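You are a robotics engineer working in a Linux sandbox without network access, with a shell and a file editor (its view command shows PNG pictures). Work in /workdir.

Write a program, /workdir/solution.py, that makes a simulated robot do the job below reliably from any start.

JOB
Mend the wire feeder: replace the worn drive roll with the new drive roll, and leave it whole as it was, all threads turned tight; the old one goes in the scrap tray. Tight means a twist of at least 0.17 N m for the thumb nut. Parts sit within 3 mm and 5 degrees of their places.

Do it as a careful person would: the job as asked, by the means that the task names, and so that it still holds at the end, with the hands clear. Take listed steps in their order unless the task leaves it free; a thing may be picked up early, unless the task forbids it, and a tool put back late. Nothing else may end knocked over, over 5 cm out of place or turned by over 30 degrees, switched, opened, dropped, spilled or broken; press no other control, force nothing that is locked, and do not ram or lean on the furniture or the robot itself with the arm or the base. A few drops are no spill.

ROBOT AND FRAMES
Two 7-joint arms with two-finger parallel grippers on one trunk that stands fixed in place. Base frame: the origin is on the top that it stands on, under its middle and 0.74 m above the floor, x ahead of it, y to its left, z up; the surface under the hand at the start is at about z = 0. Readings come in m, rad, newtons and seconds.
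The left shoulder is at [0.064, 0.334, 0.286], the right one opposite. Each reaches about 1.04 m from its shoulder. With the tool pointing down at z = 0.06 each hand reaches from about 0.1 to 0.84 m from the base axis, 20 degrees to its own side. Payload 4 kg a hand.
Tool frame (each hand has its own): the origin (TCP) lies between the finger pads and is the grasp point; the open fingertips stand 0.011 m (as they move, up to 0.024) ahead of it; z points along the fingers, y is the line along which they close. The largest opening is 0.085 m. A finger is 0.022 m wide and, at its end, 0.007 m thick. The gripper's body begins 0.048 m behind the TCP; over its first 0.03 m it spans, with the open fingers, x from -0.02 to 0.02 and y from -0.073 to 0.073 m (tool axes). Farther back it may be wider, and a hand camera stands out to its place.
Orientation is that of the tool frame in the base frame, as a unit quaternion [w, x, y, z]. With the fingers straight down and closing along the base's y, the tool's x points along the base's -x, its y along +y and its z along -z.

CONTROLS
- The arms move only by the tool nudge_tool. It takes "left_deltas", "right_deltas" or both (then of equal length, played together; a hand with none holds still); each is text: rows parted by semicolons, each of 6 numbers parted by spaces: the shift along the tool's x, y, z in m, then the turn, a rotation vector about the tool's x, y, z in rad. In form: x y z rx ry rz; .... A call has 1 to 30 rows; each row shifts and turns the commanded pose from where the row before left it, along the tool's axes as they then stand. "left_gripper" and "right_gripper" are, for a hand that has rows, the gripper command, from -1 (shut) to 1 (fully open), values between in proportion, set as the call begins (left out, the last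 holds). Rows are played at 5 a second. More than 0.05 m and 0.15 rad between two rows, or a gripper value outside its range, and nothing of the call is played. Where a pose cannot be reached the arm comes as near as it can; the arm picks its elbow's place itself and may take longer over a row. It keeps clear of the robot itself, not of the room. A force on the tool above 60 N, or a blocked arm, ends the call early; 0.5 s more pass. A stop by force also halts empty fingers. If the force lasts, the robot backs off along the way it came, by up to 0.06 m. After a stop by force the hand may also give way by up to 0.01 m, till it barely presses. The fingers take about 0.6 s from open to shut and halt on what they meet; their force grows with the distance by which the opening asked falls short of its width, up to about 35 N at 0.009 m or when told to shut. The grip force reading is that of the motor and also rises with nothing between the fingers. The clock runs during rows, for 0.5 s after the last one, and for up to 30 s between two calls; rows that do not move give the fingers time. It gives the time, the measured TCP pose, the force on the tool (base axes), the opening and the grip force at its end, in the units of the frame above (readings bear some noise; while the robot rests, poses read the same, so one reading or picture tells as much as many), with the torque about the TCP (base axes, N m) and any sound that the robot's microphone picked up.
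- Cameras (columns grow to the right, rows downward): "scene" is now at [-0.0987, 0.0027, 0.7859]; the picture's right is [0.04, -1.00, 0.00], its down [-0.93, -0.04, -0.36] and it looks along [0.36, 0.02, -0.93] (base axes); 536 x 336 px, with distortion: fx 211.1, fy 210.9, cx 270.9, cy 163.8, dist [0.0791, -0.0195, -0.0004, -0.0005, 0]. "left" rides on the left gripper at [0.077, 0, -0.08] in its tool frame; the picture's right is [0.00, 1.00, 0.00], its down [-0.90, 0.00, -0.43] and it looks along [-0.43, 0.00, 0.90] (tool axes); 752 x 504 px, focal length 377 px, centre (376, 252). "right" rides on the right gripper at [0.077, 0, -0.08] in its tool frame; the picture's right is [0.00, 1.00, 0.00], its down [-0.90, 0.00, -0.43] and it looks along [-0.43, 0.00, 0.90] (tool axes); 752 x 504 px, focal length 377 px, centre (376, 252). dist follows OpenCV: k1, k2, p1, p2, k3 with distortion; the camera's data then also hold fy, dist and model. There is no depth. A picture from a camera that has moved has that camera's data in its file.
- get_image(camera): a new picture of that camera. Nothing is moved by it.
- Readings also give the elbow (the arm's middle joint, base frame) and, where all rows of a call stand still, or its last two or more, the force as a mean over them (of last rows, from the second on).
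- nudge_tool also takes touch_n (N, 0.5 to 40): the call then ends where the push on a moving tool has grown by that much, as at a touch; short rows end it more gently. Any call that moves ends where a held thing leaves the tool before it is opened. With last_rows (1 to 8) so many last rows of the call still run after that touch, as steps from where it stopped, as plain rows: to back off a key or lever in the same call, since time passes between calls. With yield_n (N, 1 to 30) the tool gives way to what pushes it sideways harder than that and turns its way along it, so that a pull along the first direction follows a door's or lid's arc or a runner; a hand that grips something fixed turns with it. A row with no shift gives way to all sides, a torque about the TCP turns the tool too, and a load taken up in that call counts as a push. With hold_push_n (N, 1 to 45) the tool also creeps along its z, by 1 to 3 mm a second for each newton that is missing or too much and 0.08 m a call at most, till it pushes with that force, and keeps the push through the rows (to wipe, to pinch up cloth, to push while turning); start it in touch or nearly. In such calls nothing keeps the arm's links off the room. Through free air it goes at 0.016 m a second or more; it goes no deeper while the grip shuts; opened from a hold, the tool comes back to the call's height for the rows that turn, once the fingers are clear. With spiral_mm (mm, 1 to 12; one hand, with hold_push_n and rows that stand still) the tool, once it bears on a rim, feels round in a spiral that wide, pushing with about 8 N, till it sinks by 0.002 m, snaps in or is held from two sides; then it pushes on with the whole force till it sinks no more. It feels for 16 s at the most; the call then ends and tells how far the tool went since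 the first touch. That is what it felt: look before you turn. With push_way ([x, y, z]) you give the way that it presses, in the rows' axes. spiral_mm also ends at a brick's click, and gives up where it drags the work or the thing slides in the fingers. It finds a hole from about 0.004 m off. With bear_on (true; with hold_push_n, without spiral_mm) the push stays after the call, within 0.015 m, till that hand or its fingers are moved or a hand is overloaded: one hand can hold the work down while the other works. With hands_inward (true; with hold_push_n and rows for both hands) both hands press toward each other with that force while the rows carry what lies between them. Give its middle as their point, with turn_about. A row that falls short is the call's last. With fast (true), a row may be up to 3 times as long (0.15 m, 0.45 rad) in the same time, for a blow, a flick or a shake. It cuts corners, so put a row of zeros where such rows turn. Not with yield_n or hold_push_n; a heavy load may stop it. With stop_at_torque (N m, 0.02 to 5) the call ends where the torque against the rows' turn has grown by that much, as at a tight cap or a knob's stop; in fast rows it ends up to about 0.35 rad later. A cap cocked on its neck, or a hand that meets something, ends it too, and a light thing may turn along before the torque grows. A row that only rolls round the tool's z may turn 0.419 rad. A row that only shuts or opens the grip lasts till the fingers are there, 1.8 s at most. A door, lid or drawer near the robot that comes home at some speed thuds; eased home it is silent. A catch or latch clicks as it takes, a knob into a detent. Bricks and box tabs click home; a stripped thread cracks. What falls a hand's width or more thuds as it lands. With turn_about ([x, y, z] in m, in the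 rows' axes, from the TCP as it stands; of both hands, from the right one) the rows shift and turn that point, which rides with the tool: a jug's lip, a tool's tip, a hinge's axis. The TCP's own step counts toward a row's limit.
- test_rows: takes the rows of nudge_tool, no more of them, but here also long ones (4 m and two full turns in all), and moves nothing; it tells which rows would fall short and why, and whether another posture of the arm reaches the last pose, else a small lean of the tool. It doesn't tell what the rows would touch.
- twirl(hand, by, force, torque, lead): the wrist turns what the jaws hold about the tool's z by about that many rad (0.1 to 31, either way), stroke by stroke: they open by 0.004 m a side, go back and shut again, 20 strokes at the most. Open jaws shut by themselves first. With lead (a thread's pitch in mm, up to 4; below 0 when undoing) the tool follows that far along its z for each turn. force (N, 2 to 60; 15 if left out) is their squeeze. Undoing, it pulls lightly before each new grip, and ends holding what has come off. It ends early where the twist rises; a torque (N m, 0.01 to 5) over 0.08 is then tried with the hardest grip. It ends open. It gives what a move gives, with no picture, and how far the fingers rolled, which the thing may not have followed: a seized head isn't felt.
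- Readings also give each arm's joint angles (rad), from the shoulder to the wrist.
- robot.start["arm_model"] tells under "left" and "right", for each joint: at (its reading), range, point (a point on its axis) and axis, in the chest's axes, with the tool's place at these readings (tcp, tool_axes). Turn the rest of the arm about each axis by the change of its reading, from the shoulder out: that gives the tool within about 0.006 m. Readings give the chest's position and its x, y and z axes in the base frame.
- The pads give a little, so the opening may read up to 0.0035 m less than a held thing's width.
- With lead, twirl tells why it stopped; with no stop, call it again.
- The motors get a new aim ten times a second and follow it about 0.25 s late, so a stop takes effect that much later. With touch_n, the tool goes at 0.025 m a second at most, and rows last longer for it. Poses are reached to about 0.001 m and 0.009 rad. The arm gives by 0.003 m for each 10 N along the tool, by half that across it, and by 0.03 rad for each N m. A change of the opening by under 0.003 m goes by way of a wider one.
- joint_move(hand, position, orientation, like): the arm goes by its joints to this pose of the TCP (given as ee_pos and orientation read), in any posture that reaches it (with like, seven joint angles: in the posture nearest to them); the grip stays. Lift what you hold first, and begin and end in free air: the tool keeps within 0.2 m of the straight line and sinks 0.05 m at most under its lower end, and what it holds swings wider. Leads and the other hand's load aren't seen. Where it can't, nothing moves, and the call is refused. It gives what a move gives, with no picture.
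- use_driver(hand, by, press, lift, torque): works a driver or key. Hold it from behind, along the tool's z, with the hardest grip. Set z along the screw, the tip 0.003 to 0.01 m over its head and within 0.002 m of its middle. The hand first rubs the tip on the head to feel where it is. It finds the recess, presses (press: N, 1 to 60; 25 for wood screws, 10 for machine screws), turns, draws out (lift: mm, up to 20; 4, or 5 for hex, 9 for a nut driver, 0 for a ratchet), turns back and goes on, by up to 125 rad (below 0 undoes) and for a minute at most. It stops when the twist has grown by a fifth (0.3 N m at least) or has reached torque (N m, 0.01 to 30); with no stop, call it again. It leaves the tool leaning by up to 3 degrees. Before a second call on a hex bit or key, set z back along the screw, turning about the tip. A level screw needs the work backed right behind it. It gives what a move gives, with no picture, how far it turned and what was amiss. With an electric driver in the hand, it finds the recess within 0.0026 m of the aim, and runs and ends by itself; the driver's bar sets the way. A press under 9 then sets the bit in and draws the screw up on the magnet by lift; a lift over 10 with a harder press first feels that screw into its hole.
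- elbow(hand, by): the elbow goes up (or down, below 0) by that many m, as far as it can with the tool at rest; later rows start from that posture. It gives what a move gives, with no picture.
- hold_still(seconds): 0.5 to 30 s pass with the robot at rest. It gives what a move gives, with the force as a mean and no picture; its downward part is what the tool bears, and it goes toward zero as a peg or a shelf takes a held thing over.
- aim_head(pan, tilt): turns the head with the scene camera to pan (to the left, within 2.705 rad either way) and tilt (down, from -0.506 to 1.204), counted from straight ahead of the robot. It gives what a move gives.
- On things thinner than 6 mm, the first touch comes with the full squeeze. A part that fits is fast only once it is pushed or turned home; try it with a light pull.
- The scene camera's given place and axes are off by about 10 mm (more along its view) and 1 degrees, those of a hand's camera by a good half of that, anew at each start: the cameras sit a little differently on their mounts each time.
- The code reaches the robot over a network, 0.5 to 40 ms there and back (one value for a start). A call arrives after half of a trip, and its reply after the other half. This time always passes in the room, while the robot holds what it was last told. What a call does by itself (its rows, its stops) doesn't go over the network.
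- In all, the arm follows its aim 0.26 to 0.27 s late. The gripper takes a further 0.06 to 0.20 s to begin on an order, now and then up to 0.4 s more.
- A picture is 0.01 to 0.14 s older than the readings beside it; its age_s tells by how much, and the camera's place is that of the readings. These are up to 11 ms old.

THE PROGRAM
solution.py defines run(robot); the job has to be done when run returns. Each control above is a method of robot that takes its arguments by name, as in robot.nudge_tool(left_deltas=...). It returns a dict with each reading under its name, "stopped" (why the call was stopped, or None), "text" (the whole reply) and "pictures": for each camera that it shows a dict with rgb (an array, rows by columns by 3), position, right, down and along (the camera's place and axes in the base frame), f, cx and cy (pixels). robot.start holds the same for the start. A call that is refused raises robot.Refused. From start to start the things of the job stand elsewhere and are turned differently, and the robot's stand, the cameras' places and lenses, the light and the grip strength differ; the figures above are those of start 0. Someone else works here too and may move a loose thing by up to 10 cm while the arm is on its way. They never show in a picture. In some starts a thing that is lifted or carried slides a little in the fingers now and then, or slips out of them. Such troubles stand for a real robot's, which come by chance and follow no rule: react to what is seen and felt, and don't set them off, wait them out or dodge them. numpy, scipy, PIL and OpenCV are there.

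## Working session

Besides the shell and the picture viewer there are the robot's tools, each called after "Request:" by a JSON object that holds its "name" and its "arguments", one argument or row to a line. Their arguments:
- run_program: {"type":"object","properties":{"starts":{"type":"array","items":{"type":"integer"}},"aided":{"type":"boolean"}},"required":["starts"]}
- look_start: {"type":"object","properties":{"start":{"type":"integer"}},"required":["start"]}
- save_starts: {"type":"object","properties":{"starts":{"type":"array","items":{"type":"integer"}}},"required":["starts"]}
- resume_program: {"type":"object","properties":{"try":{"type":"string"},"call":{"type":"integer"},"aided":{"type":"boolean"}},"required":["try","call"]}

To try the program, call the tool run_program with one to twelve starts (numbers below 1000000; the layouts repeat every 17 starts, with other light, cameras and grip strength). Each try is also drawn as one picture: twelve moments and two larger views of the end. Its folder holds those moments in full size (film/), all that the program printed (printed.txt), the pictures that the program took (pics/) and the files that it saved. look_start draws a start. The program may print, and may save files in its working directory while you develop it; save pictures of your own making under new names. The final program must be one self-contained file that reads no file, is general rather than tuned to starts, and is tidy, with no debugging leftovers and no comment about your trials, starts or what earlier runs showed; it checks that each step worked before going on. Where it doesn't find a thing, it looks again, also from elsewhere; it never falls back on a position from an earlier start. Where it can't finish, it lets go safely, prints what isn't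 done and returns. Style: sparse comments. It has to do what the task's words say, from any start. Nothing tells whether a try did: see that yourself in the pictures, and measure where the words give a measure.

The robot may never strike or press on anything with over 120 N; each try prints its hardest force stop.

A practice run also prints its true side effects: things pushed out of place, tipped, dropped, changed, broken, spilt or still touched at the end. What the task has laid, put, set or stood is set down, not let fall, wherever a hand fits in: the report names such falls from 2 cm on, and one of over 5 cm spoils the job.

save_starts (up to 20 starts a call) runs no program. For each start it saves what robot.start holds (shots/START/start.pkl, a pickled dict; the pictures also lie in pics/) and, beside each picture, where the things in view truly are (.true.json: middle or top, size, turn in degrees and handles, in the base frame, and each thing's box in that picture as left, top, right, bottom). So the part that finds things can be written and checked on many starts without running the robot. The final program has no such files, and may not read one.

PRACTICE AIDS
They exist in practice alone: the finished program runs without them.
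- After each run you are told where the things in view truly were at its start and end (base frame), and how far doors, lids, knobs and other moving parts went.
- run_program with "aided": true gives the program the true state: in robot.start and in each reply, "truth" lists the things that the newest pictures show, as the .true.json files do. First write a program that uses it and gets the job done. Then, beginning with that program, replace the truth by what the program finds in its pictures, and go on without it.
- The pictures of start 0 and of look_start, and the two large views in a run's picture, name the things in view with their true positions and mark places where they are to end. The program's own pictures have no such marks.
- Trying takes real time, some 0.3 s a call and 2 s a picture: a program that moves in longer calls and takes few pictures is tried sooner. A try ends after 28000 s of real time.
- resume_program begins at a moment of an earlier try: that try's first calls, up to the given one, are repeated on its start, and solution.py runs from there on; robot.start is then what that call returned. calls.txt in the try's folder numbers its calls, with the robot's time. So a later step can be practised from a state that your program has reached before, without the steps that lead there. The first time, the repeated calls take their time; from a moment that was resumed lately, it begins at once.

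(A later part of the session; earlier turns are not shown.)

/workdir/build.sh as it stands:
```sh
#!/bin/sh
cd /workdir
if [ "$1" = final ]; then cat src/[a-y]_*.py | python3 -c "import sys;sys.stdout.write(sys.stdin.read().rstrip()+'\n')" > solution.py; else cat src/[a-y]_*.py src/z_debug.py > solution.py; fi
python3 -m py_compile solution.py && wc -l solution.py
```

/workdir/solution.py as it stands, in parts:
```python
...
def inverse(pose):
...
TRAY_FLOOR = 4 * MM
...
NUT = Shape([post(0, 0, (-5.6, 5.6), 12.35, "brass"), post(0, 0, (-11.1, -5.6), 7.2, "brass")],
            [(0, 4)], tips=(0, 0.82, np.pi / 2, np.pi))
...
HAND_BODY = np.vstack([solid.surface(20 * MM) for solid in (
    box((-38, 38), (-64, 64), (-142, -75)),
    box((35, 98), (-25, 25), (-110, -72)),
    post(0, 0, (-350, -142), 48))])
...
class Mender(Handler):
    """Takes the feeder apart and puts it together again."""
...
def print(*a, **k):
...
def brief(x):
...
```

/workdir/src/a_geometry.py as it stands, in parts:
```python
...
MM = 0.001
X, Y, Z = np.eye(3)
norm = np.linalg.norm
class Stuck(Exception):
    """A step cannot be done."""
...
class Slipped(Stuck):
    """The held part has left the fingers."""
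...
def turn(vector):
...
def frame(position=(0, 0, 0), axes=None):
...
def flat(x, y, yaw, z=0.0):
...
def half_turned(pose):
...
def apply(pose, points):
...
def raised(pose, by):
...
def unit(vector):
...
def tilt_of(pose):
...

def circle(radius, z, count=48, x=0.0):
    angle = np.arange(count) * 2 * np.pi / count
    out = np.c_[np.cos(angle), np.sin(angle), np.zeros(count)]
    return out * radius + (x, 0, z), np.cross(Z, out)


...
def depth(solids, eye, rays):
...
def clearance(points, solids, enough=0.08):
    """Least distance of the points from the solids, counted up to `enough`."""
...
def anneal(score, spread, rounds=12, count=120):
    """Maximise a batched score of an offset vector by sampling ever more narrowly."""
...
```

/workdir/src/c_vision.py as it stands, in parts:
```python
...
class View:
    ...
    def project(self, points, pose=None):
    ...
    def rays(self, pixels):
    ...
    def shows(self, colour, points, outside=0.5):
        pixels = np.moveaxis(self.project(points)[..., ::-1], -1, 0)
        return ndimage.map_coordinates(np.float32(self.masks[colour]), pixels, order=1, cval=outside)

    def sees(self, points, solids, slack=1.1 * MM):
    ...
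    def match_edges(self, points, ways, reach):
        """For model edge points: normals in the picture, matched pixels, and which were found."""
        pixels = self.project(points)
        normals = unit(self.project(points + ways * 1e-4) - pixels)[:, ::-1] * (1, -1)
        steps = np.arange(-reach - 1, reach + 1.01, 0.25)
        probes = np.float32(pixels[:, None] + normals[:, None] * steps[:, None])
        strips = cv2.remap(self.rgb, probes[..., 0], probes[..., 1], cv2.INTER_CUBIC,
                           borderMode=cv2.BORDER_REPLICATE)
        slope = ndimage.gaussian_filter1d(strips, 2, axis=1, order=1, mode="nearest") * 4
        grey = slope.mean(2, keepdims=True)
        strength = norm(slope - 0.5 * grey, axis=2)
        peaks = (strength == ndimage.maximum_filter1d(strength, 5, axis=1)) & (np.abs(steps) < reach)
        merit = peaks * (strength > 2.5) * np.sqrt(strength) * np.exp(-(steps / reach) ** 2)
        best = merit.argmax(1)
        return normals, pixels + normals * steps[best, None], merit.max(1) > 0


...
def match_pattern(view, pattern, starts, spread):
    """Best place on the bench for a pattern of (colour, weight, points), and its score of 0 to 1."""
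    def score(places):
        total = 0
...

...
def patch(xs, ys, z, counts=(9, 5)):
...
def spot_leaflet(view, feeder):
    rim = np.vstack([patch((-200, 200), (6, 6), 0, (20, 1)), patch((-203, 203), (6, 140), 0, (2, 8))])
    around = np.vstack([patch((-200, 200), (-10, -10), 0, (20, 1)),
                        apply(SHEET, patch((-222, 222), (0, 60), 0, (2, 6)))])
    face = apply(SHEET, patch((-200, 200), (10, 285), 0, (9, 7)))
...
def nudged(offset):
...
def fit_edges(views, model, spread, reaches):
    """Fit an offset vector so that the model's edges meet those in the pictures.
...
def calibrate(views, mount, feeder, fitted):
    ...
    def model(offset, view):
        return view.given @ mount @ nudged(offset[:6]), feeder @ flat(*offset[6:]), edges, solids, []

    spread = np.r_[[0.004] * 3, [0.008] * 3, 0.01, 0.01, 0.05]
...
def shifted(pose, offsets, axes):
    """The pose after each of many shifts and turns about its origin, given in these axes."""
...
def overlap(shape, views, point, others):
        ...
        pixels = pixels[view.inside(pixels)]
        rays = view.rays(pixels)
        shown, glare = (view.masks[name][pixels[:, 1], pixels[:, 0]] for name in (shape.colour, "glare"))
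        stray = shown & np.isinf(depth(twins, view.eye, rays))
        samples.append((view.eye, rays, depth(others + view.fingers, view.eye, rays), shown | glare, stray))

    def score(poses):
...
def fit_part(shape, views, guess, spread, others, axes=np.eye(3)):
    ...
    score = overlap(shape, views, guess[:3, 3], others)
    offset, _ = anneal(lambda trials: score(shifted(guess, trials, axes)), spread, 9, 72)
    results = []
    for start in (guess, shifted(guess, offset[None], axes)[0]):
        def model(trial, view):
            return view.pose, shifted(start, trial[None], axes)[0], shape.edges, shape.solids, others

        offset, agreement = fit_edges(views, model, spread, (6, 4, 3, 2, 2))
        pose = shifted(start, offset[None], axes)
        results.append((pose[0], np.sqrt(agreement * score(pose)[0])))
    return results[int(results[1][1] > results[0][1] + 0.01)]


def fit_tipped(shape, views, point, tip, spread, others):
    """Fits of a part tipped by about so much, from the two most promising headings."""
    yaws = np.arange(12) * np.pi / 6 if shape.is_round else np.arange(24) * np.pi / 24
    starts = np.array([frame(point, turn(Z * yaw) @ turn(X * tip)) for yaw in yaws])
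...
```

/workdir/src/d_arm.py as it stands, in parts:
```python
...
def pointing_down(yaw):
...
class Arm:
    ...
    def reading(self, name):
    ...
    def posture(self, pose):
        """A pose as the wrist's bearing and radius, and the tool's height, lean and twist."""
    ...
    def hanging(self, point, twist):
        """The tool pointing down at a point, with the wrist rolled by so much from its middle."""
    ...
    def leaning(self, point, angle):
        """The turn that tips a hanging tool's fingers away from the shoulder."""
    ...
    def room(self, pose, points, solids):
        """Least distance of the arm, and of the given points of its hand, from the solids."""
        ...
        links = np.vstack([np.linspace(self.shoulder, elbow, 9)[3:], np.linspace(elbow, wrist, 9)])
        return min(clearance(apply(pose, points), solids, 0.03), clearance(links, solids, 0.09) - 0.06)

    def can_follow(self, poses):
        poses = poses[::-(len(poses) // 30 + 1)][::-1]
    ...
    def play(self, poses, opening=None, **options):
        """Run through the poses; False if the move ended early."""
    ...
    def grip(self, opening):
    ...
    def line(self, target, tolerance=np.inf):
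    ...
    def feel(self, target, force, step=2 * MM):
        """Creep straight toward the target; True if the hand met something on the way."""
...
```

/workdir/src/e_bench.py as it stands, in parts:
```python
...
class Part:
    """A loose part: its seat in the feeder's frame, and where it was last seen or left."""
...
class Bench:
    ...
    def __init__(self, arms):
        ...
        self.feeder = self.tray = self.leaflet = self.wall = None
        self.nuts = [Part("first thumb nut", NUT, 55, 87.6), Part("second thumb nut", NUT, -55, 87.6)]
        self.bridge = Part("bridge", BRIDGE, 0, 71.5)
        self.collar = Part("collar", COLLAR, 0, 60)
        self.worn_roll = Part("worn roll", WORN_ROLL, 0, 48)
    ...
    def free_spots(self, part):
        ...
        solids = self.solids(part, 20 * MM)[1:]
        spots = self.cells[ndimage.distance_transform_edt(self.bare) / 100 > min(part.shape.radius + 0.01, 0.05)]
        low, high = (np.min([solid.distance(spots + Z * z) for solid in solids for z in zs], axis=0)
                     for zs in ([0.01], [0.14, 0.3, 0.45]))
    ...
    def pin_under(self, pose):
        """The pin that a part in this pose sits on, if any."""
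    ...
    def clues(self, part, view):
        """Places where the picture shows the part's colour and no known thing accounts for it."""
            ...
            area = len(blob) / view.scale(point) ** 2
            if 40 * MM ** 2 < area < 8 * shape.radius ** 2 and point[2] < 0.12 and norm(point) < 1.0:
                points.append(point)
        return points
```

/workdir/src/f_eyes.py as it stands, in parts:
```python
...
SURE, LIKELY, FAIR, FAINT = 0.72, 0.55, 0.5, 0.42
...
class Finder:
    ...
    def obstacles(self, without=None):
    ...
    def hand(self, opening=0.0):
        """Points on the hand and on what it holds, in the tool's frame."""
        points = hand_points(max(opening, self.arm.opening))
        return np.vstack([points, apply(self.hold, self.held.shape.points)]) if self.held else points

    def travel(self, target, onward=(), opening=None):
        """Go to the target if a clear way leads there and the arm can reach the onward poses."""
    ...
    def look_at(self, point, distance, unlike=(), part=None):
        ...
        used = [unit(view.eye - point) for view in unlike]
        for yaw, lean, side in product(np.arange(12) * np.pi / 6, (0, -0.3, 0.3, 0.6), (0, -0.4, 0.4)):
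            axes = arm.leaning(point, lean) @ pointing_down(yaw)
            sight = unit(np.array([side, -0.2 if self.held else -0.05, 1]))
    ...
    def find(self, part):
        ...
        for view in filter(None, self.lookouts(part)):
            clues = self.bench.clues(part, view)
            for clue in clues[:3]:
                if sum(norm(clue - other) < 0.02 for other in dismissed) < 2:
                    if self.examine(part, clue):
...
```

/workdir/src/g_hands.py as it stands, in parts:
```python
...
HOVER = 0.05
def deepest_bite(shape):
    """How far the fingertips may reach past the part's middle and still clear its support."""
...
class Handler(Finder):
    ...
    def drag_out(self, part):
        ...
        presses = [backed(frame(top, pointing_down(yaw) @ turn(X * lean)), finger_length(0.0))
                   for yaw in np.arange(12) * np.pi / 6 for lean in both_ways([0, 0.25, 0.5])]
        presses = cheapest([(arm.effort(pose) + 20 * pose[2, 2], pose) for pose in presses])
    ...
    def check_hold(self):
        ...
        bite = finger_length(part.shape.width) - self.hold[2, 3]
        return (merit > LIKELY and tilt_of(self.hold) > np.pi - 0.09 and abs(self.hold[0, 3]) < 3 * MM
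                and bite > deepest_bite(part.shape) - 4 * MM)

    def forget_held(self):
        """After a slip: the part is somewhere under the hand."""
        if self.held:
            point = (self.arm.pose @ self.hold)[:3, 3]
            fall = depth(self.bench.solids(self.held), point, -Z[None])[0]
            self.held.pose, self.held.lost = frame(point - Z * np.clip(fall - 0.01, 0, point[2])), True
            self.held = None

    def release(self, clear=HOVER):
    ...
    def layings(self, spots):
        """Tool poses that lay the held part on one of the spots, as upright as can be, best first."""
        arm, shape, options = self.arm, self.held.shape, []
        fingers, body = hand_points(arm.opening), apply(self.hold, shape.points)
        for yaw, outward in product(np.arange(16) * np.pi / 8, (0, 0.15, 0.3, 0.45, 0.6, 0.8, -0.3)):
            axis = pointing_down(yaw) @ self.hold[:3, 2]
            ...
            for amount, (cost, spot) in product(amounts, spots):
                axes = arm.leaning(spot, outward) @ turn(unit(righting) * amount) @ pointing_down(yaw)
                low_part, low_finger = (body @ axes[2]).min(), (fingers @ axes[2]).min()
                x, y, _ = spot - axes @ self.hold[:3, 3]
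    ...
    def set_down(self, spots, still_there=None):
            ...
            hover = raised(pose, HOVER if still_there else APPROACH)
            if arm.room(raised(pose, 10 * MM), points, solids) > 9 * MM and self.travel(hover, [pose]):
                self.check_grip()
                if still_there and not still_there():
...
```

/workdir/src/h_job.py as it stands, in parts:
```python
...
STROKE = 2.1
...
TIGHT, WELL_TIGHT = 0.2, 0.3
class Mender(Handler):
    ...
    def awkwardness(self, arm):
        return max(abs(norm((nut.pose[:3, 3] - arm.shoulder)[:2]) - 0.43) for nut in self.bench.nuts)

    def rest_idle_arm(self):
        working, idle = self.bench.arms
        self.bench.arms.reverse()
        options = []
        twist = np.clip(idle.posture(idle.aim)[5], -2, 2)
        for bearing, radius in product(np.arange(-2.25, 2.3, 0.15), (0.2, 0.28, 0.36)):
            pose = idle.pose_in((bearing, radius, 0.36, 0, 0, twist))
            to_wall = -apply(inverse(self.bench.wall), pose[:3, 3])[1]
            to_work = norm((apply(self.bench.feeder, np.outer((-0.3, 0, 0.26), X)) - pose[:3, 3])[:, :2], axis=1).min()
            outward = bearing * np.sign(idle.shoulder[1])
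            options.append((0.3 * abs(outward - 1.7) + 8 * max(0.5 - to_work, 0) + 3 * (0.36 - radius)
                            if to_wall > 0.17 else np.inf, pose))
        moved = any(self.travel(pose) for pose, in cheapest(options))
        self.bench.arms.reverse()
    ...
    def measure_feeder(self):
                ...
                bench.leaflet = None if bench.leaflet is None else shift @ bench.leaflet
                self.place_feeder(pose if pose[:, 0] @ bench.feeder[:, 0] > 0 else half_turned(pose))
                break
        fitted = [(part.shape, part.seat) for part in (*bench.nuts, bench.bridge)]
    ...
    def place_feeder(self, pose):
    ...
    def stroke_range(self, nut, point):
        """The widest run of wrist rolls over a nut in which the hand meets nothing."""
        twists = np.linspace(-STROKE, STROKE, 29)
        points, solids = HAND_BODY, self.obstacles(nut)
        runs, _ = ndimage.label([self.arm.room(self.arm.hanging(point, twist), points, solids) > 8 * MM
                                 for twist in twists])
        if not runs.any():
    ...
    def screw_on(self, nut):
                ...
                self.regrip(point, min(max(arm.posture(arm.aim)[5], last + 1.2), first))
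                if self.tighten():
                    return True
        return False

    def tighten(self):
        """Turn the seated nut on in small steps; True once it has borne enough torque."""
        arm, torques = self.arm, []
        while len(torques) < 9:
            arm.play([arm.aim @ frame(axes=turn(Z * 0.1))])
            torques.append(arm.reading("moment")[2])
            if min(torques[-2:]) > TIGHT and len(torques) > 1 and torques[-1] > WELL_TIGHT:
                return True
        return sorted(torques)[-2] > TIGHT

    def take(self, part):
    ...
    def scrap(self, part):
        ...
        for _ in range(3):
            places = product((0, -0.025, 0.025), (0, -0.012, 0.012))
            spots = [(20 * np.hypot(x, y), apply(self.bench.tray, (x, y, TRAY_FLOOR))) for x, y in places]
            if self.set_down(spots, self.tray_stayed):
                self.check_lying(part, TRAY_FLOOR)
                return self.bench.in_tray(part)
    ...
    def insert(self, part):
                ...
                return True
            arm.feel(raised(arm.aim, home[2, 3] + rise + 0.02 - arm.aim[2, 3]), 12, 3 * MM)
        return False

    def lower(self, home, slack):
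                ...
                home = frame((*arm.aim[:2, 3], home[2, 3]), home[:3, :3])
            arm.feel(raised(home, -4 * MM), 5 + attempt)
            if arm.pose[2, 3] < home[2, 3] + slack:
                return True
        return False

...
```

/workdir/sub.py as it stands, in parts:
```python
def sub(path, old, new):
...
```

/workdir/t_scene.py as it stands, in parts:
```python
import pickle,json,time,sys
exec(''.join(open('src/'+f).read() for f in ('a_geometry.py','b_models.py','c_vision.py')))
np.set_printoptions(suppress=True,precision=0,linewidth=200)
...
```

View /workdir/start0/pics/000_scene.png

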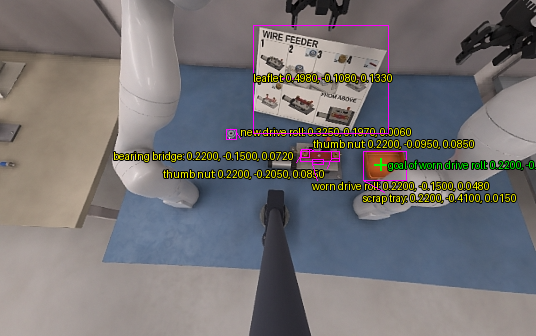

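View /workdir/pics/leaf0.png

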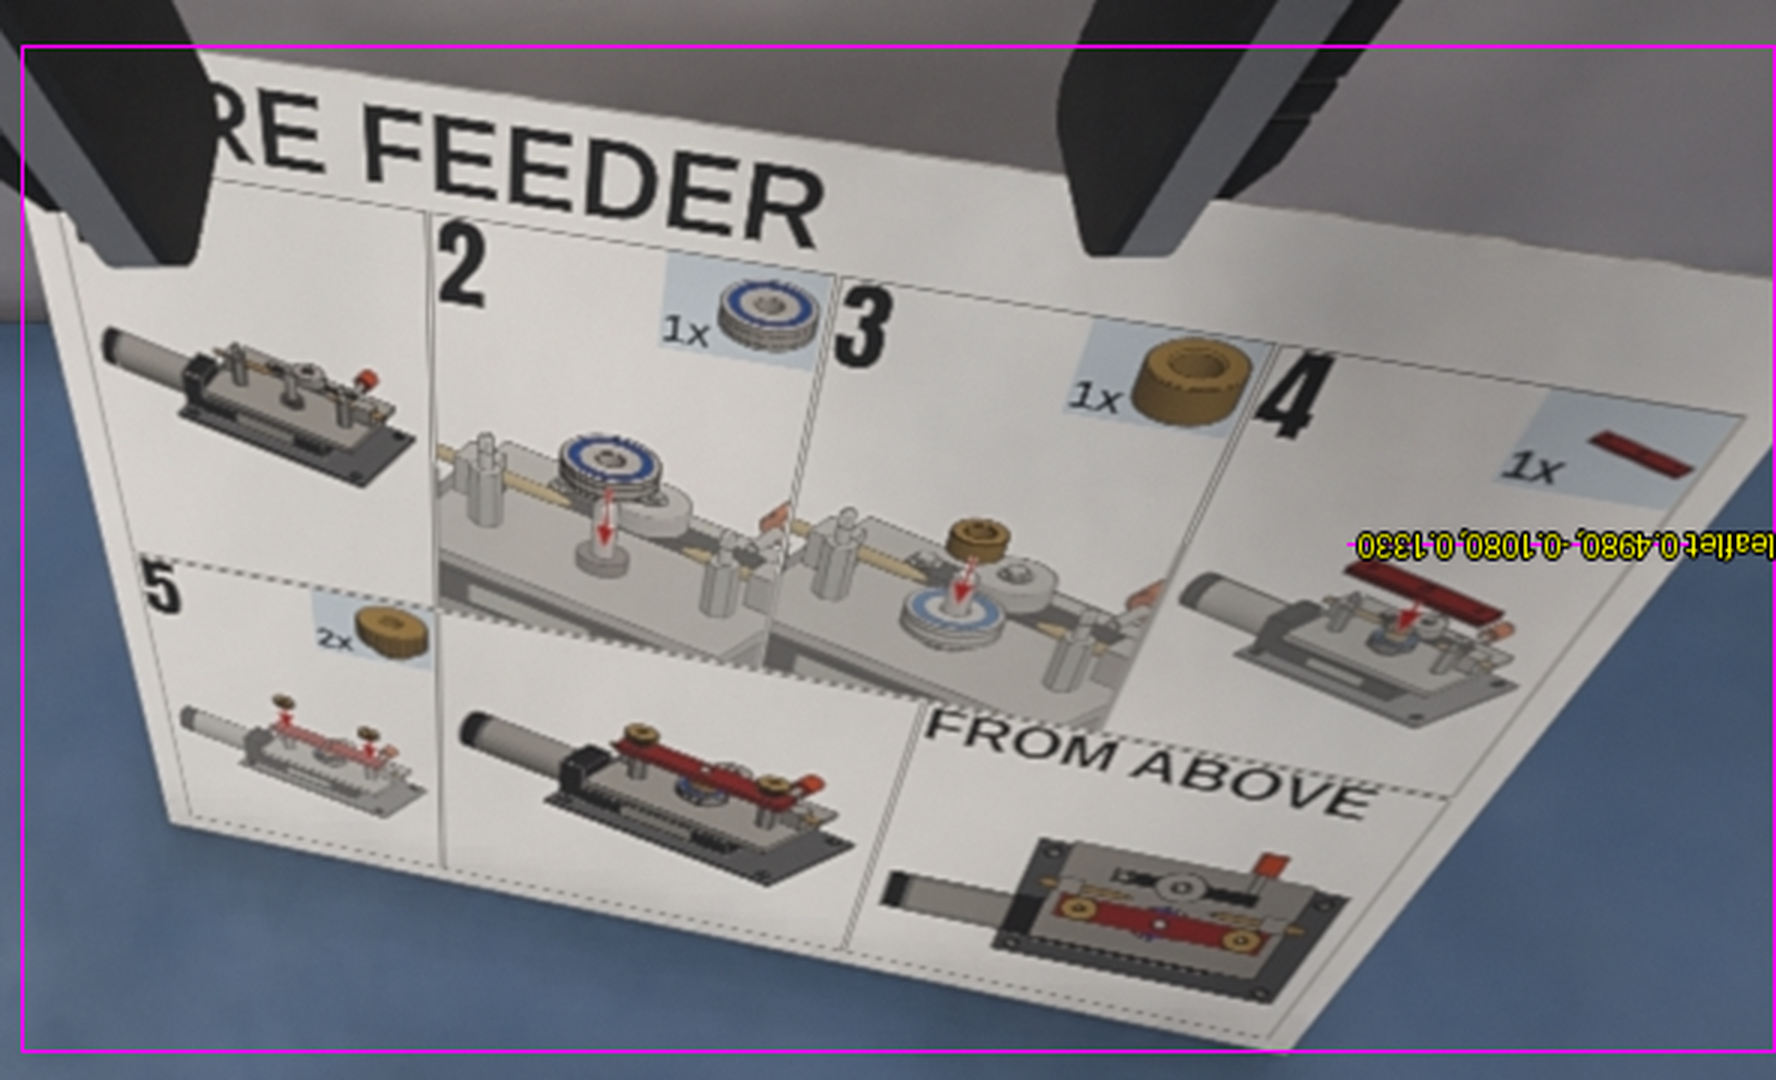

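```bash
cd /workdir && cat src/z_debug.py; cat drops.txt; cat lg.sh; ./lg.sh 024_start4 190 215 c | cut -c1-220; ./lg.sh 024_start4 185 215 t | cut -c1-200
```

```text
# debug hooks
import pickle, os, time
np.set_printoptions(suppress=True, precision=2, linewidth=250)
LOG = open('calls.log', 'w'); STATE = dict(n=0, t=0.0, pic=0, depth=0)
_print, TRACE = print, open('trace.txt', 'w')
def print(*a, **k):
    if 'file' not in k and 'Mock' not in globals():
        if str(a[0])[0].isalpha(): _print(*a, **k)
        k.update(file=TRACE, flush=True)
    _print(*a, **k)
def brief(x):
    if isinstance(x, Part): return x.name
    if isinstance(x, Shape): return x.colour + '%.0f' % (x.width * 1e3)
    if isinstance(x, View): return 'v%d' % x.id
    if isinstance(x, np.ndarray) and x.shape == (4, 4): return '<%.1f %.1f %.1f y%.1f t%.1f>' % (*x[:3, 3] * 1e3, np.degrees(yaw_of(x)), np.degrees(tilt_of(x)))
    if isinstance(x, np.ndarray) and x.shape == (3,): return '(%.0f %.0f %.0f)' % tuple(x * 1e3)
    if isinstance(x, (float, np.floating)): return '%.3g' % x
    if isinstance(x, (tuple, list)): return '[' + ' '.join(map(brief, x)) + ']' if len(x) < 5 else '..'
    return str(x) if x is None or isinstance(x, (bool, np.bool_, int, np.ndarray)) and np.size(x) < 4 else ''
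def traced(f, enter=False):
    def g(*a, **k):
        head = '  ' * STATE['depth'] + f.__name__ + ' ' + ' '.join(filter(None, map(brief, a)))
        if enter: print('%d %.0f %s' % (STATE['n'], STATE['t'], head), flush=True); STATE['depth'] += 1
        try: r = f(*a, **k)
        except Stuck as e: print('%d %.0f %s !! %r' % (STATE['n'], STATE['t'], head, e)); raise
        finally: STATE['depth'] -= enter
        if r is not None or not enter: print('%d %.0f %s -> %s' % (STATE['n'], STATE['t'], head, brief(r)), brief(a[0].hold) if f.__name__ == 'check_hold' else '', flush=True)
        return r
    return g
for _n in 'dig_out drag_out unwind find examine take park insert screw_on unscrew find_tray'.split(): setattr(Mender, _n, traced(getattr(Mender, _n), True))
for _n in 'look_at hover_over check_hold tighten check_seat tray_stayed start_thread lower stayed'.split(): setattr(Mender, _n, traced(getattr(Mender, _n)))
Bench.clues = traced(Bench.clues)
locate, explore, calibrate, spot_feeder, spot_tray, spot_leaflet = map(traced, (locate, explore, calibrate, spot_feeder, spot_tray, spot_leaflet))
_vi = View.__init__
def _view(self, picture, *a):
    _vi(self, picture, *a); self.id = STATE['n']
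View.__init__ = _view
class Spy:
    def __init__(s, r): s.r = r; s.start = r.start; s.Refused = r.Refused
    def __reduce__(s): return (dict, ())
    def __getattr__(s, name):
        def call(**k):
            STATE['n'] += 1; t0 = time.time()
            if STATE['t'] > STATE.get('limit', 1600) and 'Mock' not in globals(): raise RuntimeError('dev time limit')
            r = getattr(s.r, name)(**k); STATE['t'] = r.get('clock', STATE['t'])
            h = 'right' if 'right_deltas' in k or k.get('hand') == 'right' else 'left'
            o = ' '.join('%s=%s' % (a.replace(h + '_', ''), b.count(';') + 1 if 'deltas' in a else brief(b) or b) for a, b in k.items())
            if h + '_ee_pos' in r:
                o += ' p%s F%s M%s w%.1f q%s e%s %s' % (np.array(r[h + '_ee_pos']) * 1e3, r.get(h + '_mean force', r[h + '_wrist_force']), r[h + '_moment'][2], r[h + '_gripper_width'] * 1e3, np.round(r[h + '_joint angles'], 1), np.round(r[h + '_elbow'], 2), (r['stopped'] or '')[:75])
                o += ''.join(' | %s: %s' % (a, b) for a, b in r.items() if a == 'heard' or 'reach' in a)
            elif name == 'test_rows' and 'every row' not in r['text']: o += ' ' + r['text'][:300]
            print(STATE['n'], '%.1f' % STATE['t'], name[:5], ' '.join(o.split()), file=LOG, flush=True)
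            return r
        return call
_persist = Mender.persist
def persist(self, part, action):
    print('==', STATE['n'], action.__name__, part.name, 'cpu %.0f' % time.process_time(), flush=True)
    if 'Mock' not in globals():
        b = self.bench
        pickle.dump(dict(n=STATE['n'], feeder=b.feeder, tray=b.tray, leaflet=b.leaflet, wall=b.wall, bare=b.bare, parts=[(p.pose, p.lost) for p in b.parts], scene_mount=self.scene_mount,
                         arms=[{k: v for k, v in vars(a).items() if k != 'robot'} for a in b.arms], head=self.robot.start['head pan, tilt']), open('state_%04d.pkl' % STATE['n'], 'wb'))
    return _persist(self, part, action)
Mender.persist = persist
_run = run
def run(robot):
    t0 = time.time(); _run(Spy(robot)); print('real %.0f cpu %.0f sim %.0f' % (time.time() - t0, time.process_time(), STATE['t']))
import sys
_fp, _fpt = fit_part, traced(fit_part)
def fit_part(*a): return (_fp if sys._getframe(1).f_code.co_name == 'fit_tipped' else _fpt)(*a)

# practice only: let go of carried parts at random moments
STATE['limit'] = 2000
DR = dict(rng=None, rows=None, left=4, m=None)
_take, _go = Mender.take, Arm.go
def take(self, part):
    DR['rng'] = DR['rng'] or np.random.default_rng(int(abs(self.bench.feeder[0, 3]) * 1e9))
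    DR['rows'] = None; r = _take(self, part); DR['m'] = self
    if DR['left'] and DR['rng'].random() < 0.4: DR['rows'] = DR['rng'].random()
    return r
def go(self, poses, *a, **k):
    if DR['rows'] is not None and DR['m'].held:
        n = int(DR['rows'] * len(poses)); DR['rows'] = None; DR['left'] -= 1
        if n: self.play(poses[:n])
        m = DR['m']; print('%d %.0f DROP %s at %s' % (STATE['n'], STATE['t'], m.held.name, brief(inverse(m.bench.feeder) @ self.pose @ m.hold)))
        self.play(poses[n:n + 1], self.opening + 6 * MM); self.grip(0)
        raise Slipped('dropped on purpose')
    return _go(self, poses, *a, **k)
Mender.take, Arm.go = take, go
_find = Mender.find
def find(self, part):
    _find(self, part); print('%d %.0f FOUND %s at %s' % (STATE['n'], STATE['t'], part.name, brief(inverse(self.bench.feeder) @ part.pose)))
Mender.find = find
#!/bin/sh
# lg.sh run from to [t|c]
R=/workdir/runs/$1; T=$R/trace.txt; [ -f $T ] || T=$R/printed.txt
( [ "$4" != t ] && awk -v a=$2 -v b=$3 '$1>=a && $1<=b' $R/calls.log | grep -v -e get_i -e 'test_ deltas=[0-9]*$' | sed 's/ q\[.*e\[[^]]*\]//; s/stopped in row \([0-9]*\) ([a-z ]*): the/STOP \1/; s/nudge deltas=/n/; s/ changed by.*//'
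  [ "$4" != c ] && awk -v a=$2 -v b=$3 '$1+0>=a && $1+0<=b' $T | grep -v 'fit_part.*\[v[0-9]* v' ) | sort -s -n -k1,1 | tr -s ' ' | sed 's/ \.\.//g' | cut -c1-170
191 448.0 n19 gripper=1 p[174.4 -46.3 196. ] F[-0.24, -0.17, -0.03] M0.0 w85.0
194 454.2 n13 gripper=0.271 p[331.2 164.7 113.7] F[0.21, 0.55, -0.37] M0.0 w54.1
196 456.4 n4 p[331.3 163. 88.3] F[0.64, 0.04, -0.23] M-0.04 w54.1
197 458.1 n6 touch_n=4 p[332.2 160.7 65.4] F[0.4, 0.1, -1.2] M0.0 w54.1
198 459.4 n2 gripper=-1 p[333.7 161.3 65.8] F[1.42, 1.44, 0.08] M0.01 w39.7
199 461.6 n20 touch_n=5 p[332.9 162.1 84.5] F[1.1, 3.1, 0.4] M0.22 w9.9 STOP 9 force on the tool
200 462.7 n14 touch_n=7 p[332.9 162.1 84.5] F[2.7, 1.7, 0.4] M0.16 w9.9 STOP 3 force on the tool
201 463.8 n14 touch_n=7 p[332.9 162.1 84.5] F[0.7, 3.1, -0.2] M0.11 w9.9 STOP 3 force on the tool
202 464.7 n22 touch_n=4 p[332.9 162. 84.5] F[0.5, 4.9, 1.1] M-0.07 w9.9 STOP 2 force on the tool
203 465.8 n2 gripper=-0.485 p[332.7 160.1 84.7] F[0.01, 0.83, 0.05] M0.02 w21.7
204 467.5 n6 p[331.6 160.9 135.4] F[0.08, 0.05, 0.3] M0.0 w21.7
206 471.7 n14 gripper=1 p[150.6 -59.7 198.1] F[-0.03, -0.15, 0.28] M0.01 w85.1
209 475.9 n13 gripper=1 p[343.1 140.3 228.8] F[0.35, 0.28, 0.21] M-0.01 w85.1
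212 479.1 n11 gripper=1 p[210.8 -5.8 109.6] F[-0.07, -0.24, -0.4] M0.01 w85.1
215 484.8 n20 gripper=1 p[211.4 0.1 112.7] F[0.15, 0.13, 0.15] M-0.01 w85.1
186 438 look_at (432 170 43) 0.26 [] collar -> v186 
186 438 clues collar v186 -> [(519 261 10)] 
186 438 examine collar (519 261 10)
189 441 look_at (519 261 10) 0.182 [] collar -> v189 
189 441 clues collar v189 -> [(520 262 11)] 
189 441 locate brass22 [v189] (520 262 11) -> [<518.7 261.4 6.0 y0.4 t0.0> 0.856] 
189 441 locate brass25 [v189] (520 262 11) -> [<520.8 261.5 12.8 y-125.4 t47.0> 0.601] 
189 441 examine collar (519 261 10) -> True 
189 441 FOUND collar at <-200.7 62.7 6.0 y134.9 t0.0>
189 441 find_tray 
192 448 look_at (142 -29 0) 0.3 [] -> v192 
192 448 spot_tray v192 -> [<151.1 -22.8 0.0 y47.9 t0.0> 0.982] 
192 448 take worn roll
194 454 hover_over worn roll [] -> [<0.0 0.0 17.9 y-40.0 t180.0> 0.04 0.054] 
195 454 fit_part rust40 [v195] <332.6 163.5 48.0 y0.0 t0.0> -> [<332.5 163.3 48.0 y0.0 t0.0> 0.822] 
195 454 stayed worn roll 0.72 0.006 -> True 
204 468 take worn roll !! Slipped('the worn roll is jammed')
204 468 find_tray 
207 472 look_at (151 -23 0) 0.3 [] -> v207 
207 472 spot_tray v207 -> [<150.1 -20.2 0.0 y48.6 t0.0> 0.98] 
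207 472 take worn roll
207 472 find worn roll
210 476 look_at (331 163 67) 0.26 [] worn roll -> v210 
210 476 clues worn roll v210 -> [(207 -10 15) (200 -13 33) (335 161 56) (336 153 44)] 
210 476 examine worn roll (207 -10 15)
213 479 look_at (207 -10 15) 0.191 [] worn roll -> v213 
213 479 clues worn roll v213 -> [(151 -54 37) (215 0 15)] 
213 479 locate rust40 [v213] (215 0 15) -> [<214.6 -2.5 24.0 y125.6 t90.0> 0.156] 
```

```bash
cd /workdir && rm -rf src_024 && cp -r src src_024 && cat > e.py <<'EOF'
from sub import sub
# --- a slip on a pin
sub('g_hands.py', '''        """After a slip: the part is somewhere under the hand."""
        if self.held:
            point = (self.arm.pose @ self.hold)[:3, 3]
            fall = depth(self.bench.solids(self.held), point, -Z[None])[0]
            self.held.pose, self.held.lost = frame(point - Z * np.clip(fall - 0.01, 0, point[2])), True
            self.held = None
''', '''        """After a slip: the part is somewhere under the hand, which may have shut on a pin."""
        arm, part, self.held = self.arm, self.held, None
        if part:
            point = (arm.pose @ self.hold)[:3, 3]
            fall = depth(self.bench.solids(part), point, -Z[None])[0]
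            part.pose, part.lost = frame(point - Z * np.clip(fall - 0.01, 0, point[2])), True
            if self.bench.pin_under(part.pose):
                with suppress(Slipped):
                    arm.grip(part.shape.width + 7 * MM)
                    arm.line(raised(arm.aim, HOVER))
''')
sub('h_job.py', '''            arm.feel(raised(arm.aim, home[2, 3] + rise + 0.02 - arm.aim[2, 3]), 12, 3 * MM)
''', '''            clear = raised(arm.aim, home[2, 3] + rise + 0.02 - arm.aim[2, 3])
            if all(arm.feel(clear, force, 3 * MM) for force in (12, 8)):
                raise Stuck(f"the {part.name} is jammed")
''')
sub('h_job.py', '''            arm.feel(raised(home, -4 * MM), 5 + attempt)
''', '''            arm.feel(raised(home, -4 * MM), 5 + attempt)
            if arm.opening < 0.55 * self.held.shape.width:
                raise Slipped(f"the {self.held.name} slipped out of the fingers")
''')
sub('f_eyes.py', '''            clues = self.bench.clues(part, view)
            for clue in clues[:3]:
''', '''            clues = self.bench.clues(part, view)[:3]
            for clue in sorted(clues, key=lambda clue: norm(view.project(clue) - view.centre)):
''')
# --- report the torque
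sub('h_job.py', '''                if self.tighten():
                    return True
''', '''                torque = self.tighten()
                if torque > TIGHT:
                    print(f"The {nut.name} is tight: it bore {torque:.2f} N m.")
                    return True
''')
sub('h_job.py', '''        """Turn the seated nut on in small steps; True once it has borne enough torque."""
        arm, torques = self.arm, []
        while len(torques) < 9:
            arm.play([arm.aim @ frame(axes=turn(Z * 0.1))])
            torques.append(arm.reading("moment")[2])
            if min(torques[-2:]) > TIGHT and len(torques) > 1 and torques[-1] > WELL_TIGHT:
                return True
        return sorted(torques)[-2] > TIGHT
''', '''        """Turn the seated nut on in small steps; returns the highest torque that it bore twice."""
        arm, torques = self.arm, [0.0]
        for _ in range(9):
            arm.play([arm.aim @ frame(axes=turn(Z * 0.1))])
            torques.append(arm.reading("moment")[2])
            if torques[-2] > TIGHT and torques[-1] > WELL_TIGHT:
                break
        return sorted(torques)[-2]
''')
# --- long lines
sub('c_vision.py', '''        return ndimage.map_coordinates(np.float32(self.masks[colour]), pixels, order=1, cval=outside)
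''', '''        mask = np.float32(self.masks[colour])
        return ndimage.map_coordinates(mask, pixels, order=1, cval=outside)
''')
sub('c_vision.py', '''        peaks = (strength == ndimage.maximum_filter1d(strength, 5, axis=1)) & (np.abs(steps) < reach)
        merit = peaks * (strength > 2.5) * np.sqrt(strength) * np.exp(-(steps / reach) ** 2)
''', '''        peaks = (strength == ndimage.maximum_filter1d(strength, 5, axis=1)) & (strength > 2.5)
        merit = peaks * (np.abs(steps) < reach) * np.sqrt(strength) * np.exp(-(steps / reach) ** 2)
''')
sub('c_vision.py', '''"""Best place on the bench for a pattern of (colour, weight, points), and its score of 0 to 1."""''',
    '''"""Best place on the bench for a pattern of (colour, weight, points), and its score."""''')
sub('c_vision.py', '''    rim = np.vstack([patch((-200, 200), (6, 6), 0, (20, 1)), patch((-203, 203), (6, 140), 0, (2, 8))])
''', '''    rim = np.vstack([patch((-200, 200), (6, 6), 0, (20, 1)),
                     patch((-203, 203), (6, 140), 0, (2, 8))])
''')
sub('c_vision.py', '''        return view.given @ mount @ nudged(offset[:6]), feeder @ flat(*offset[6:]), edges, solids, []
''', '''        camera = view.given @ mount @ nudged(offset[:6])
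        return camera, feeder @ flat(*offset[6:]), edges, solids, []
''')
sub('c_vision.py', '''        rays = view.rays(pixels)
        shown, glare = (view.masks[name][pixels[:, 1], pixels[:, 0]] for name in (shape.colour, "glare"))
        stray = shown & np.isinf(depth(twins, view.eye, rays))
        samples.append((view.eye, rays, depth(others + view.fingers, view.eye, rays), shown | glare, stray))
''', '''        rays, (columns, rows) = view.rays(pixels), pixels.T
        shown, glare = (view.masks[name][rows, columns] for name in (shape.colour, "glare"))
        stray = shown & np.isinf(depth(twins, view.eye, rays))
        limit = depth(others + view.fingers, view.eye, rays)
        samples.append((view.eye, rays, limit, shown | glare, stray))
''')
sub('c_vision.py', '''    offset, _ = anneal(lambda trials: score(shifted(guess, trials, axes)), spread, 9, 72)
    results = []
    for start in (guess, shifted(guess, offset[None], axes)[0]):
        def model(trial, view):
            return view.pose, shifted(start, trial[None], axes)[0], shape.edges, shape.solids, others

        offset, agreement = fit_edges(views, model, spread, (6, 4, 3, 2, 2))
        pose = shifted(start, offset[None], axes)
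        results.append((pose[0], np.sqrt(agreement * score(pose)[0])))
    return results[int(results[1][1] > results[0][1] + 0.01)]
''', '''
    def refined(start):
        def model(trial, view):
            pose = shifted(start, trial[None], axes)[0]
            return view.pose, pose, shape.edges, shape.solids, others

        offset, agreement = fit_edges(views, model, spread, (6, 4, 3, 2, 2))
        poses = shifted(start, offset[None], axes)
        return poses[0], np.sqrt(agreement * score(poses)[0])

    rough, _ = anneal(lambda trials: score(shifted(guess, trials, axes)), spread, 9, 72)
    kept, moved = refined(guess), refined(shifted(guess, rough[None], axes)[0])
    return moved if moved[1] > kept[1] + 0.01 else kept
''')
sub('d_arm.py', '''        return min(clearance(apply(pose, points), solids, 0.03), clearance(links, solids, 0.09) - 0.06)
''', '''        return min(clearance(apply(pose, points), solids, 0.03),
                   clearance(links, solids, 0.09) - 0.06)
''')
sub('e_bench.py', '''        self.nuts = [Part("first thumb nut", NUT, 55, 87.6), Part("second thumb nut", NUT, -55, 87.6)]
''', '''        self.nuts = [Part("first thumb nut", NUT, 55, 87.6),
                     Part("second thumb nut", NUT, -55, 87.6)]
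''')
sub('e_bench.py', '''        spots = self.cells[ndimage.distance_transform_edt(self.bare) / 100 > min(part.shape.radius + 0.01, 0.05)]
''', '''        inset = ndimage.distance_transform_edt(self.bare) / 100
        spots = self.cells[inset > min(part.shape.radius + 0.01, 0.05)]
''')
sub('e_bench.py', '''            if 40 * MM ** 2 < area < 8 * shape.radius ** 2 and point[2] < 0.12 and norm(point) < 1.0:
''', '''            if 40 * MM ** 2 < area < 8 * shape.radius ** 2 and point[2] < 0.12 and norm(point) < 1:
''')
sub('f_eyes.py', '''        return np.vstack([points, apply(self.hold, self.held.shape.points)]) if self.held else points
''', '''        if self.held:
            points = np.vstack([points, apply(self.hold, self.held.shape.points)])
        return points
''')
sub('f_eyes.py', '''        for yaw, lean, side in product(np.arange(12) * np.pi / 6, (0, -0.3, 0.3, 0.6), (0, -0.4, 0.4)):
''', '''        for yaw, lean, side in product(all_round(12), (0, -0.3, 0.3, 0.6), (0, -0.4, 0.4)):
''')
sub('a_geometry.py', '''def circle(radius, z, count=48, x=0.0):
    angle = np.arange(count) * 2 * np.pi / count
''', '''def all_round(count):
    return np.arange(count) * 2 * np.pi / count


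def circle(radius, z, count=48, x=0.0):
    angle = all_round(count)
''')
sub('c_vision.py', '''np.arange(12) * np.pi / 6 if shape.is_round else np.arange(24) * np.pi / 24''', '''all_round(12) if shape.is_round else all_round(24) / 2''')
sub('g_hands.py', '''for yaw in np.arange(12) * np.pi / 6 for lean''', '''for yaw in all_round(12) for lean''')
sub('g_hands.py', '''        """Tool poses that lay the held part on one of the spots, as upright as can be, best first."""
''', '''        """Tool poses that lay the held part on a spot, as upright as can be, the best first."""
''')
sub('g_hands.py', '''product(np.arange(16) * np.pi / 8, (0,''', '''product(all_round(16), (0,''')
sub('g_hands.py', '''                axes = arm.leaning(spot, outward) @ turn(unit(righting) * amount) @ pointing_down(yaw)
''', '''                righted = turn(unit(righting) * amount) @ pointing_down(yaw)
                axes = arm.leaning(spot, outward) @ righted
''')
sub('g_hands.py', '''        return (merit > LIKELY and tilt_of(self.hold) > np.pi - 0.09 and abs(self.hold[0, 3]) < 3 * MM
                and bite > deepest_bite(part.shape) - 4 * MM)
''', '''        square = tilt_of(self.hold) > np.pi - 0.09 and abs(self.hold[0, 3]) < 3 * MM
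        return merit > LIKELY and square and bite > deepest_bite(part.shape) - 4 * MM
''')
sub('g_hands.py', '''            if arm.room(raised(pose, 10 * MM), points, solids) > 9 * MM and self.travel(hover, [pose]):
''', '''            has_room = arm.room(raised(pose, 10 * MM), points, solids) > 9 * MM
            if has_room and self.travel(hover, [pose]):
''')
sub('h_job.py', '''        return max(abs(norm((nut.pose[:3, 3] - arm.shoulder)[:2]) - 0.43) for nut in self.bench.nuts)
''', '''        return max(abs(norm(nut.pose[:2, 3] - arm.shoulder[:2]) - 0.43) for nut in self.bench.nuts)
''')
sub('h_job.py', '''        working, idle = self.bench.arms
        self.bench.arms.reverse()
        options = []
        twist = np.clip(idle.posture(idle.aim)[5], -2, 2)
''', '''        self.bench.arms.reverse()
        idle, options = self.arm, []
        work = apply(self.bench.feeder, np.outer((-0.3, 0, 0.26), X))
        twist = np.clip(idle.posture(idle.aim)[5], -2, 2)
''')
sub('h_job.py', '''            to_work = norm((apply(self.bench.feeder, np.outer((-0.3, 0, 0.26), X)) - pose[:3, 3])[:, :2], axis=1).min()
            outward = bearing * np.sign(idle.shoulder[1])
            options.append((0.3 * abs(outward - 1.7) + 8 * max(0.5 - to_work, 0) + 3 * (0.36 - radius)
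                            if to_wall > 0.17 else np.inf, pose))
''', '''            to_work = norm(work[:, :2] - pose[:2, 3], axis=1).min()
            outward = bearing * np.sign(idle.shoulder[1])
            cost = 0.3 * abs(outward - 1.7) + 8 * max(0.5 - to_work, 0) + 3 * (0.36 - radius)
            if to_wall > 0.17:
                options.append((cost, pose))
''')
sub('h_job.py', '''                self.place_feeder(pose if pose[:, 0] @ bench.feeder[:, 0] > 0 else half_turned(pose))
''', '''                same_way = pose[:, 0] @ bench.feeder[:, 0] > 0
                self.place_feeder(pose if same_way else half_turned(pose))
''')
sub('h_job.py', '''        twists = np.linspace(-STROKE, STROKE, 29)
        points, solids = HAND_BODY, self.obstacles(nut)
        runs, _ = ndimage.label([self.arm.room(self.arm.hanging(point, twist), points, solids) > 8 * MM
''', '''        arm, solids, twists = self.arm, self.obstacles(nut), np.linspace(-STROKE, STROKE, 29)
        runs, _ = ndimage.label([arm.room(arm.hanging(point, twist), HAND_BODY, solids) > 8 * MM
''')
sub('h_job.py', '''            places = product((0, -0.025, 0.025), (0, -0.012, 0.012))
            spots = [(20 * np.hypot(x, y), apply(self.bench.tray, (x, y, TRAY_FLOOR))) for x, y in places]
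''', '''            spots = [(20 * np.hypot(x, y), apply(self.bench.tray, (x, y, TRAY_FLOOR)))
                     for x, y in product((0, -0.025, 0.025), (0, -0.012, 0.012))]
''')
EOF
python3 e.py && ./build.sh final && awk 'length>100 {print FILENAME":"FNR": "length}' solution.py
cat > unused.py <<'EOF'
import ast,collections
src=open('solution.py').read(); t=ast.parse(src)
loads=collections.Counter()
for n in ast.walk(t):
    if isinstance(n,ast.Name) and isinstance(n.ctx,ast.Load): loads[n.id]+=1
    if isinstance(n,ast.Attribute) and isinstance(n.ctx,ast.Load): loads[n.attr]+=1
for n in ast.walk(t):
    if isinstance(n,(ast.FunctionDef,ast.ClassDef)) and not loads[n.name] and n.name not in('run','__init__'): print('def',n.name)
    if isinstance(n,ast.alias) and not loads[n.asname or n.name]: print('import',n.name)
    if isinstance(n,ast.Attribute) and isinstance(n.ctx,ast.Store) and not loads[n.attr]: print('attr',n.attr)
    if isinstance(n,ast.Name) and isinstance(n.ctx,ast.Store) and not loads[n.id] and n.id!='_': print('name',n.id)
    if isinstance(n,ast.FunctionDef):
        l={x.id for x in ast.walk(n) if isinstance(x,ast.Name) and isinstance(x.ctx,ast.Load)}
        s={x.id for x in ast.walk(n) if isinstance(x,ast.Name) and isinstance(x.ctx,ast.Store)}|{a.arg for a in n.args.args}
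        if s-l-{'_','self'}: print(n.name,s-l-{'_','self'})
EOF
python3 unused.py
```

```text
1925 solution.py
```

```bash
cd /workdir && cat > pinslip.txt <<'EOF'

# practice only: lose parts while they are on their pins
STATE['limit'] = 2000
PS = dict(done=set())
_lift, _lower = Mender.lift, Mender.lower
def lose(m):
    print('%d %.0f DROP %s at %s' % (STATE['n'], STATE['t'], m.held.name, brief(inverse(m.bench.feeder) @ m.arm.pose @ m.hold)))
    m.arm.grip(m.arm.opening + 6 * MM); m.arm.grip(0)
def lift(self):
    key = 'lift', self.held.name
    if self.held.shape is not NUT and self.bench.pin_under(self.held.pose) and key not in PS['done']:
        PS['done'].add(key)
        self.arm.feel(raised(self.arm.aim, 15 * MM), 8, 3 * MM); lose(self)
        raise Slipped('dropped on purpose')
    return _lift(self)
def lower(self, home, slack):
    key = 'lower', self.held.name
    if self.held.shape is not NUT and key not in PS['done']:
        PS['done'].add(key)
        self.arm.feel(raised(home, 13 * MM), 5); lose(self)
    return _lower(self, home, slack)
Mender.lift, Mender.lower = lift, lower
_run2 = run
def run(robot):
    _run2(robot); raise SystemError('experiment')
EOF
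./build.sh; cat pinslip.txt >> solution.py
```

```text
1996 solution.py
```

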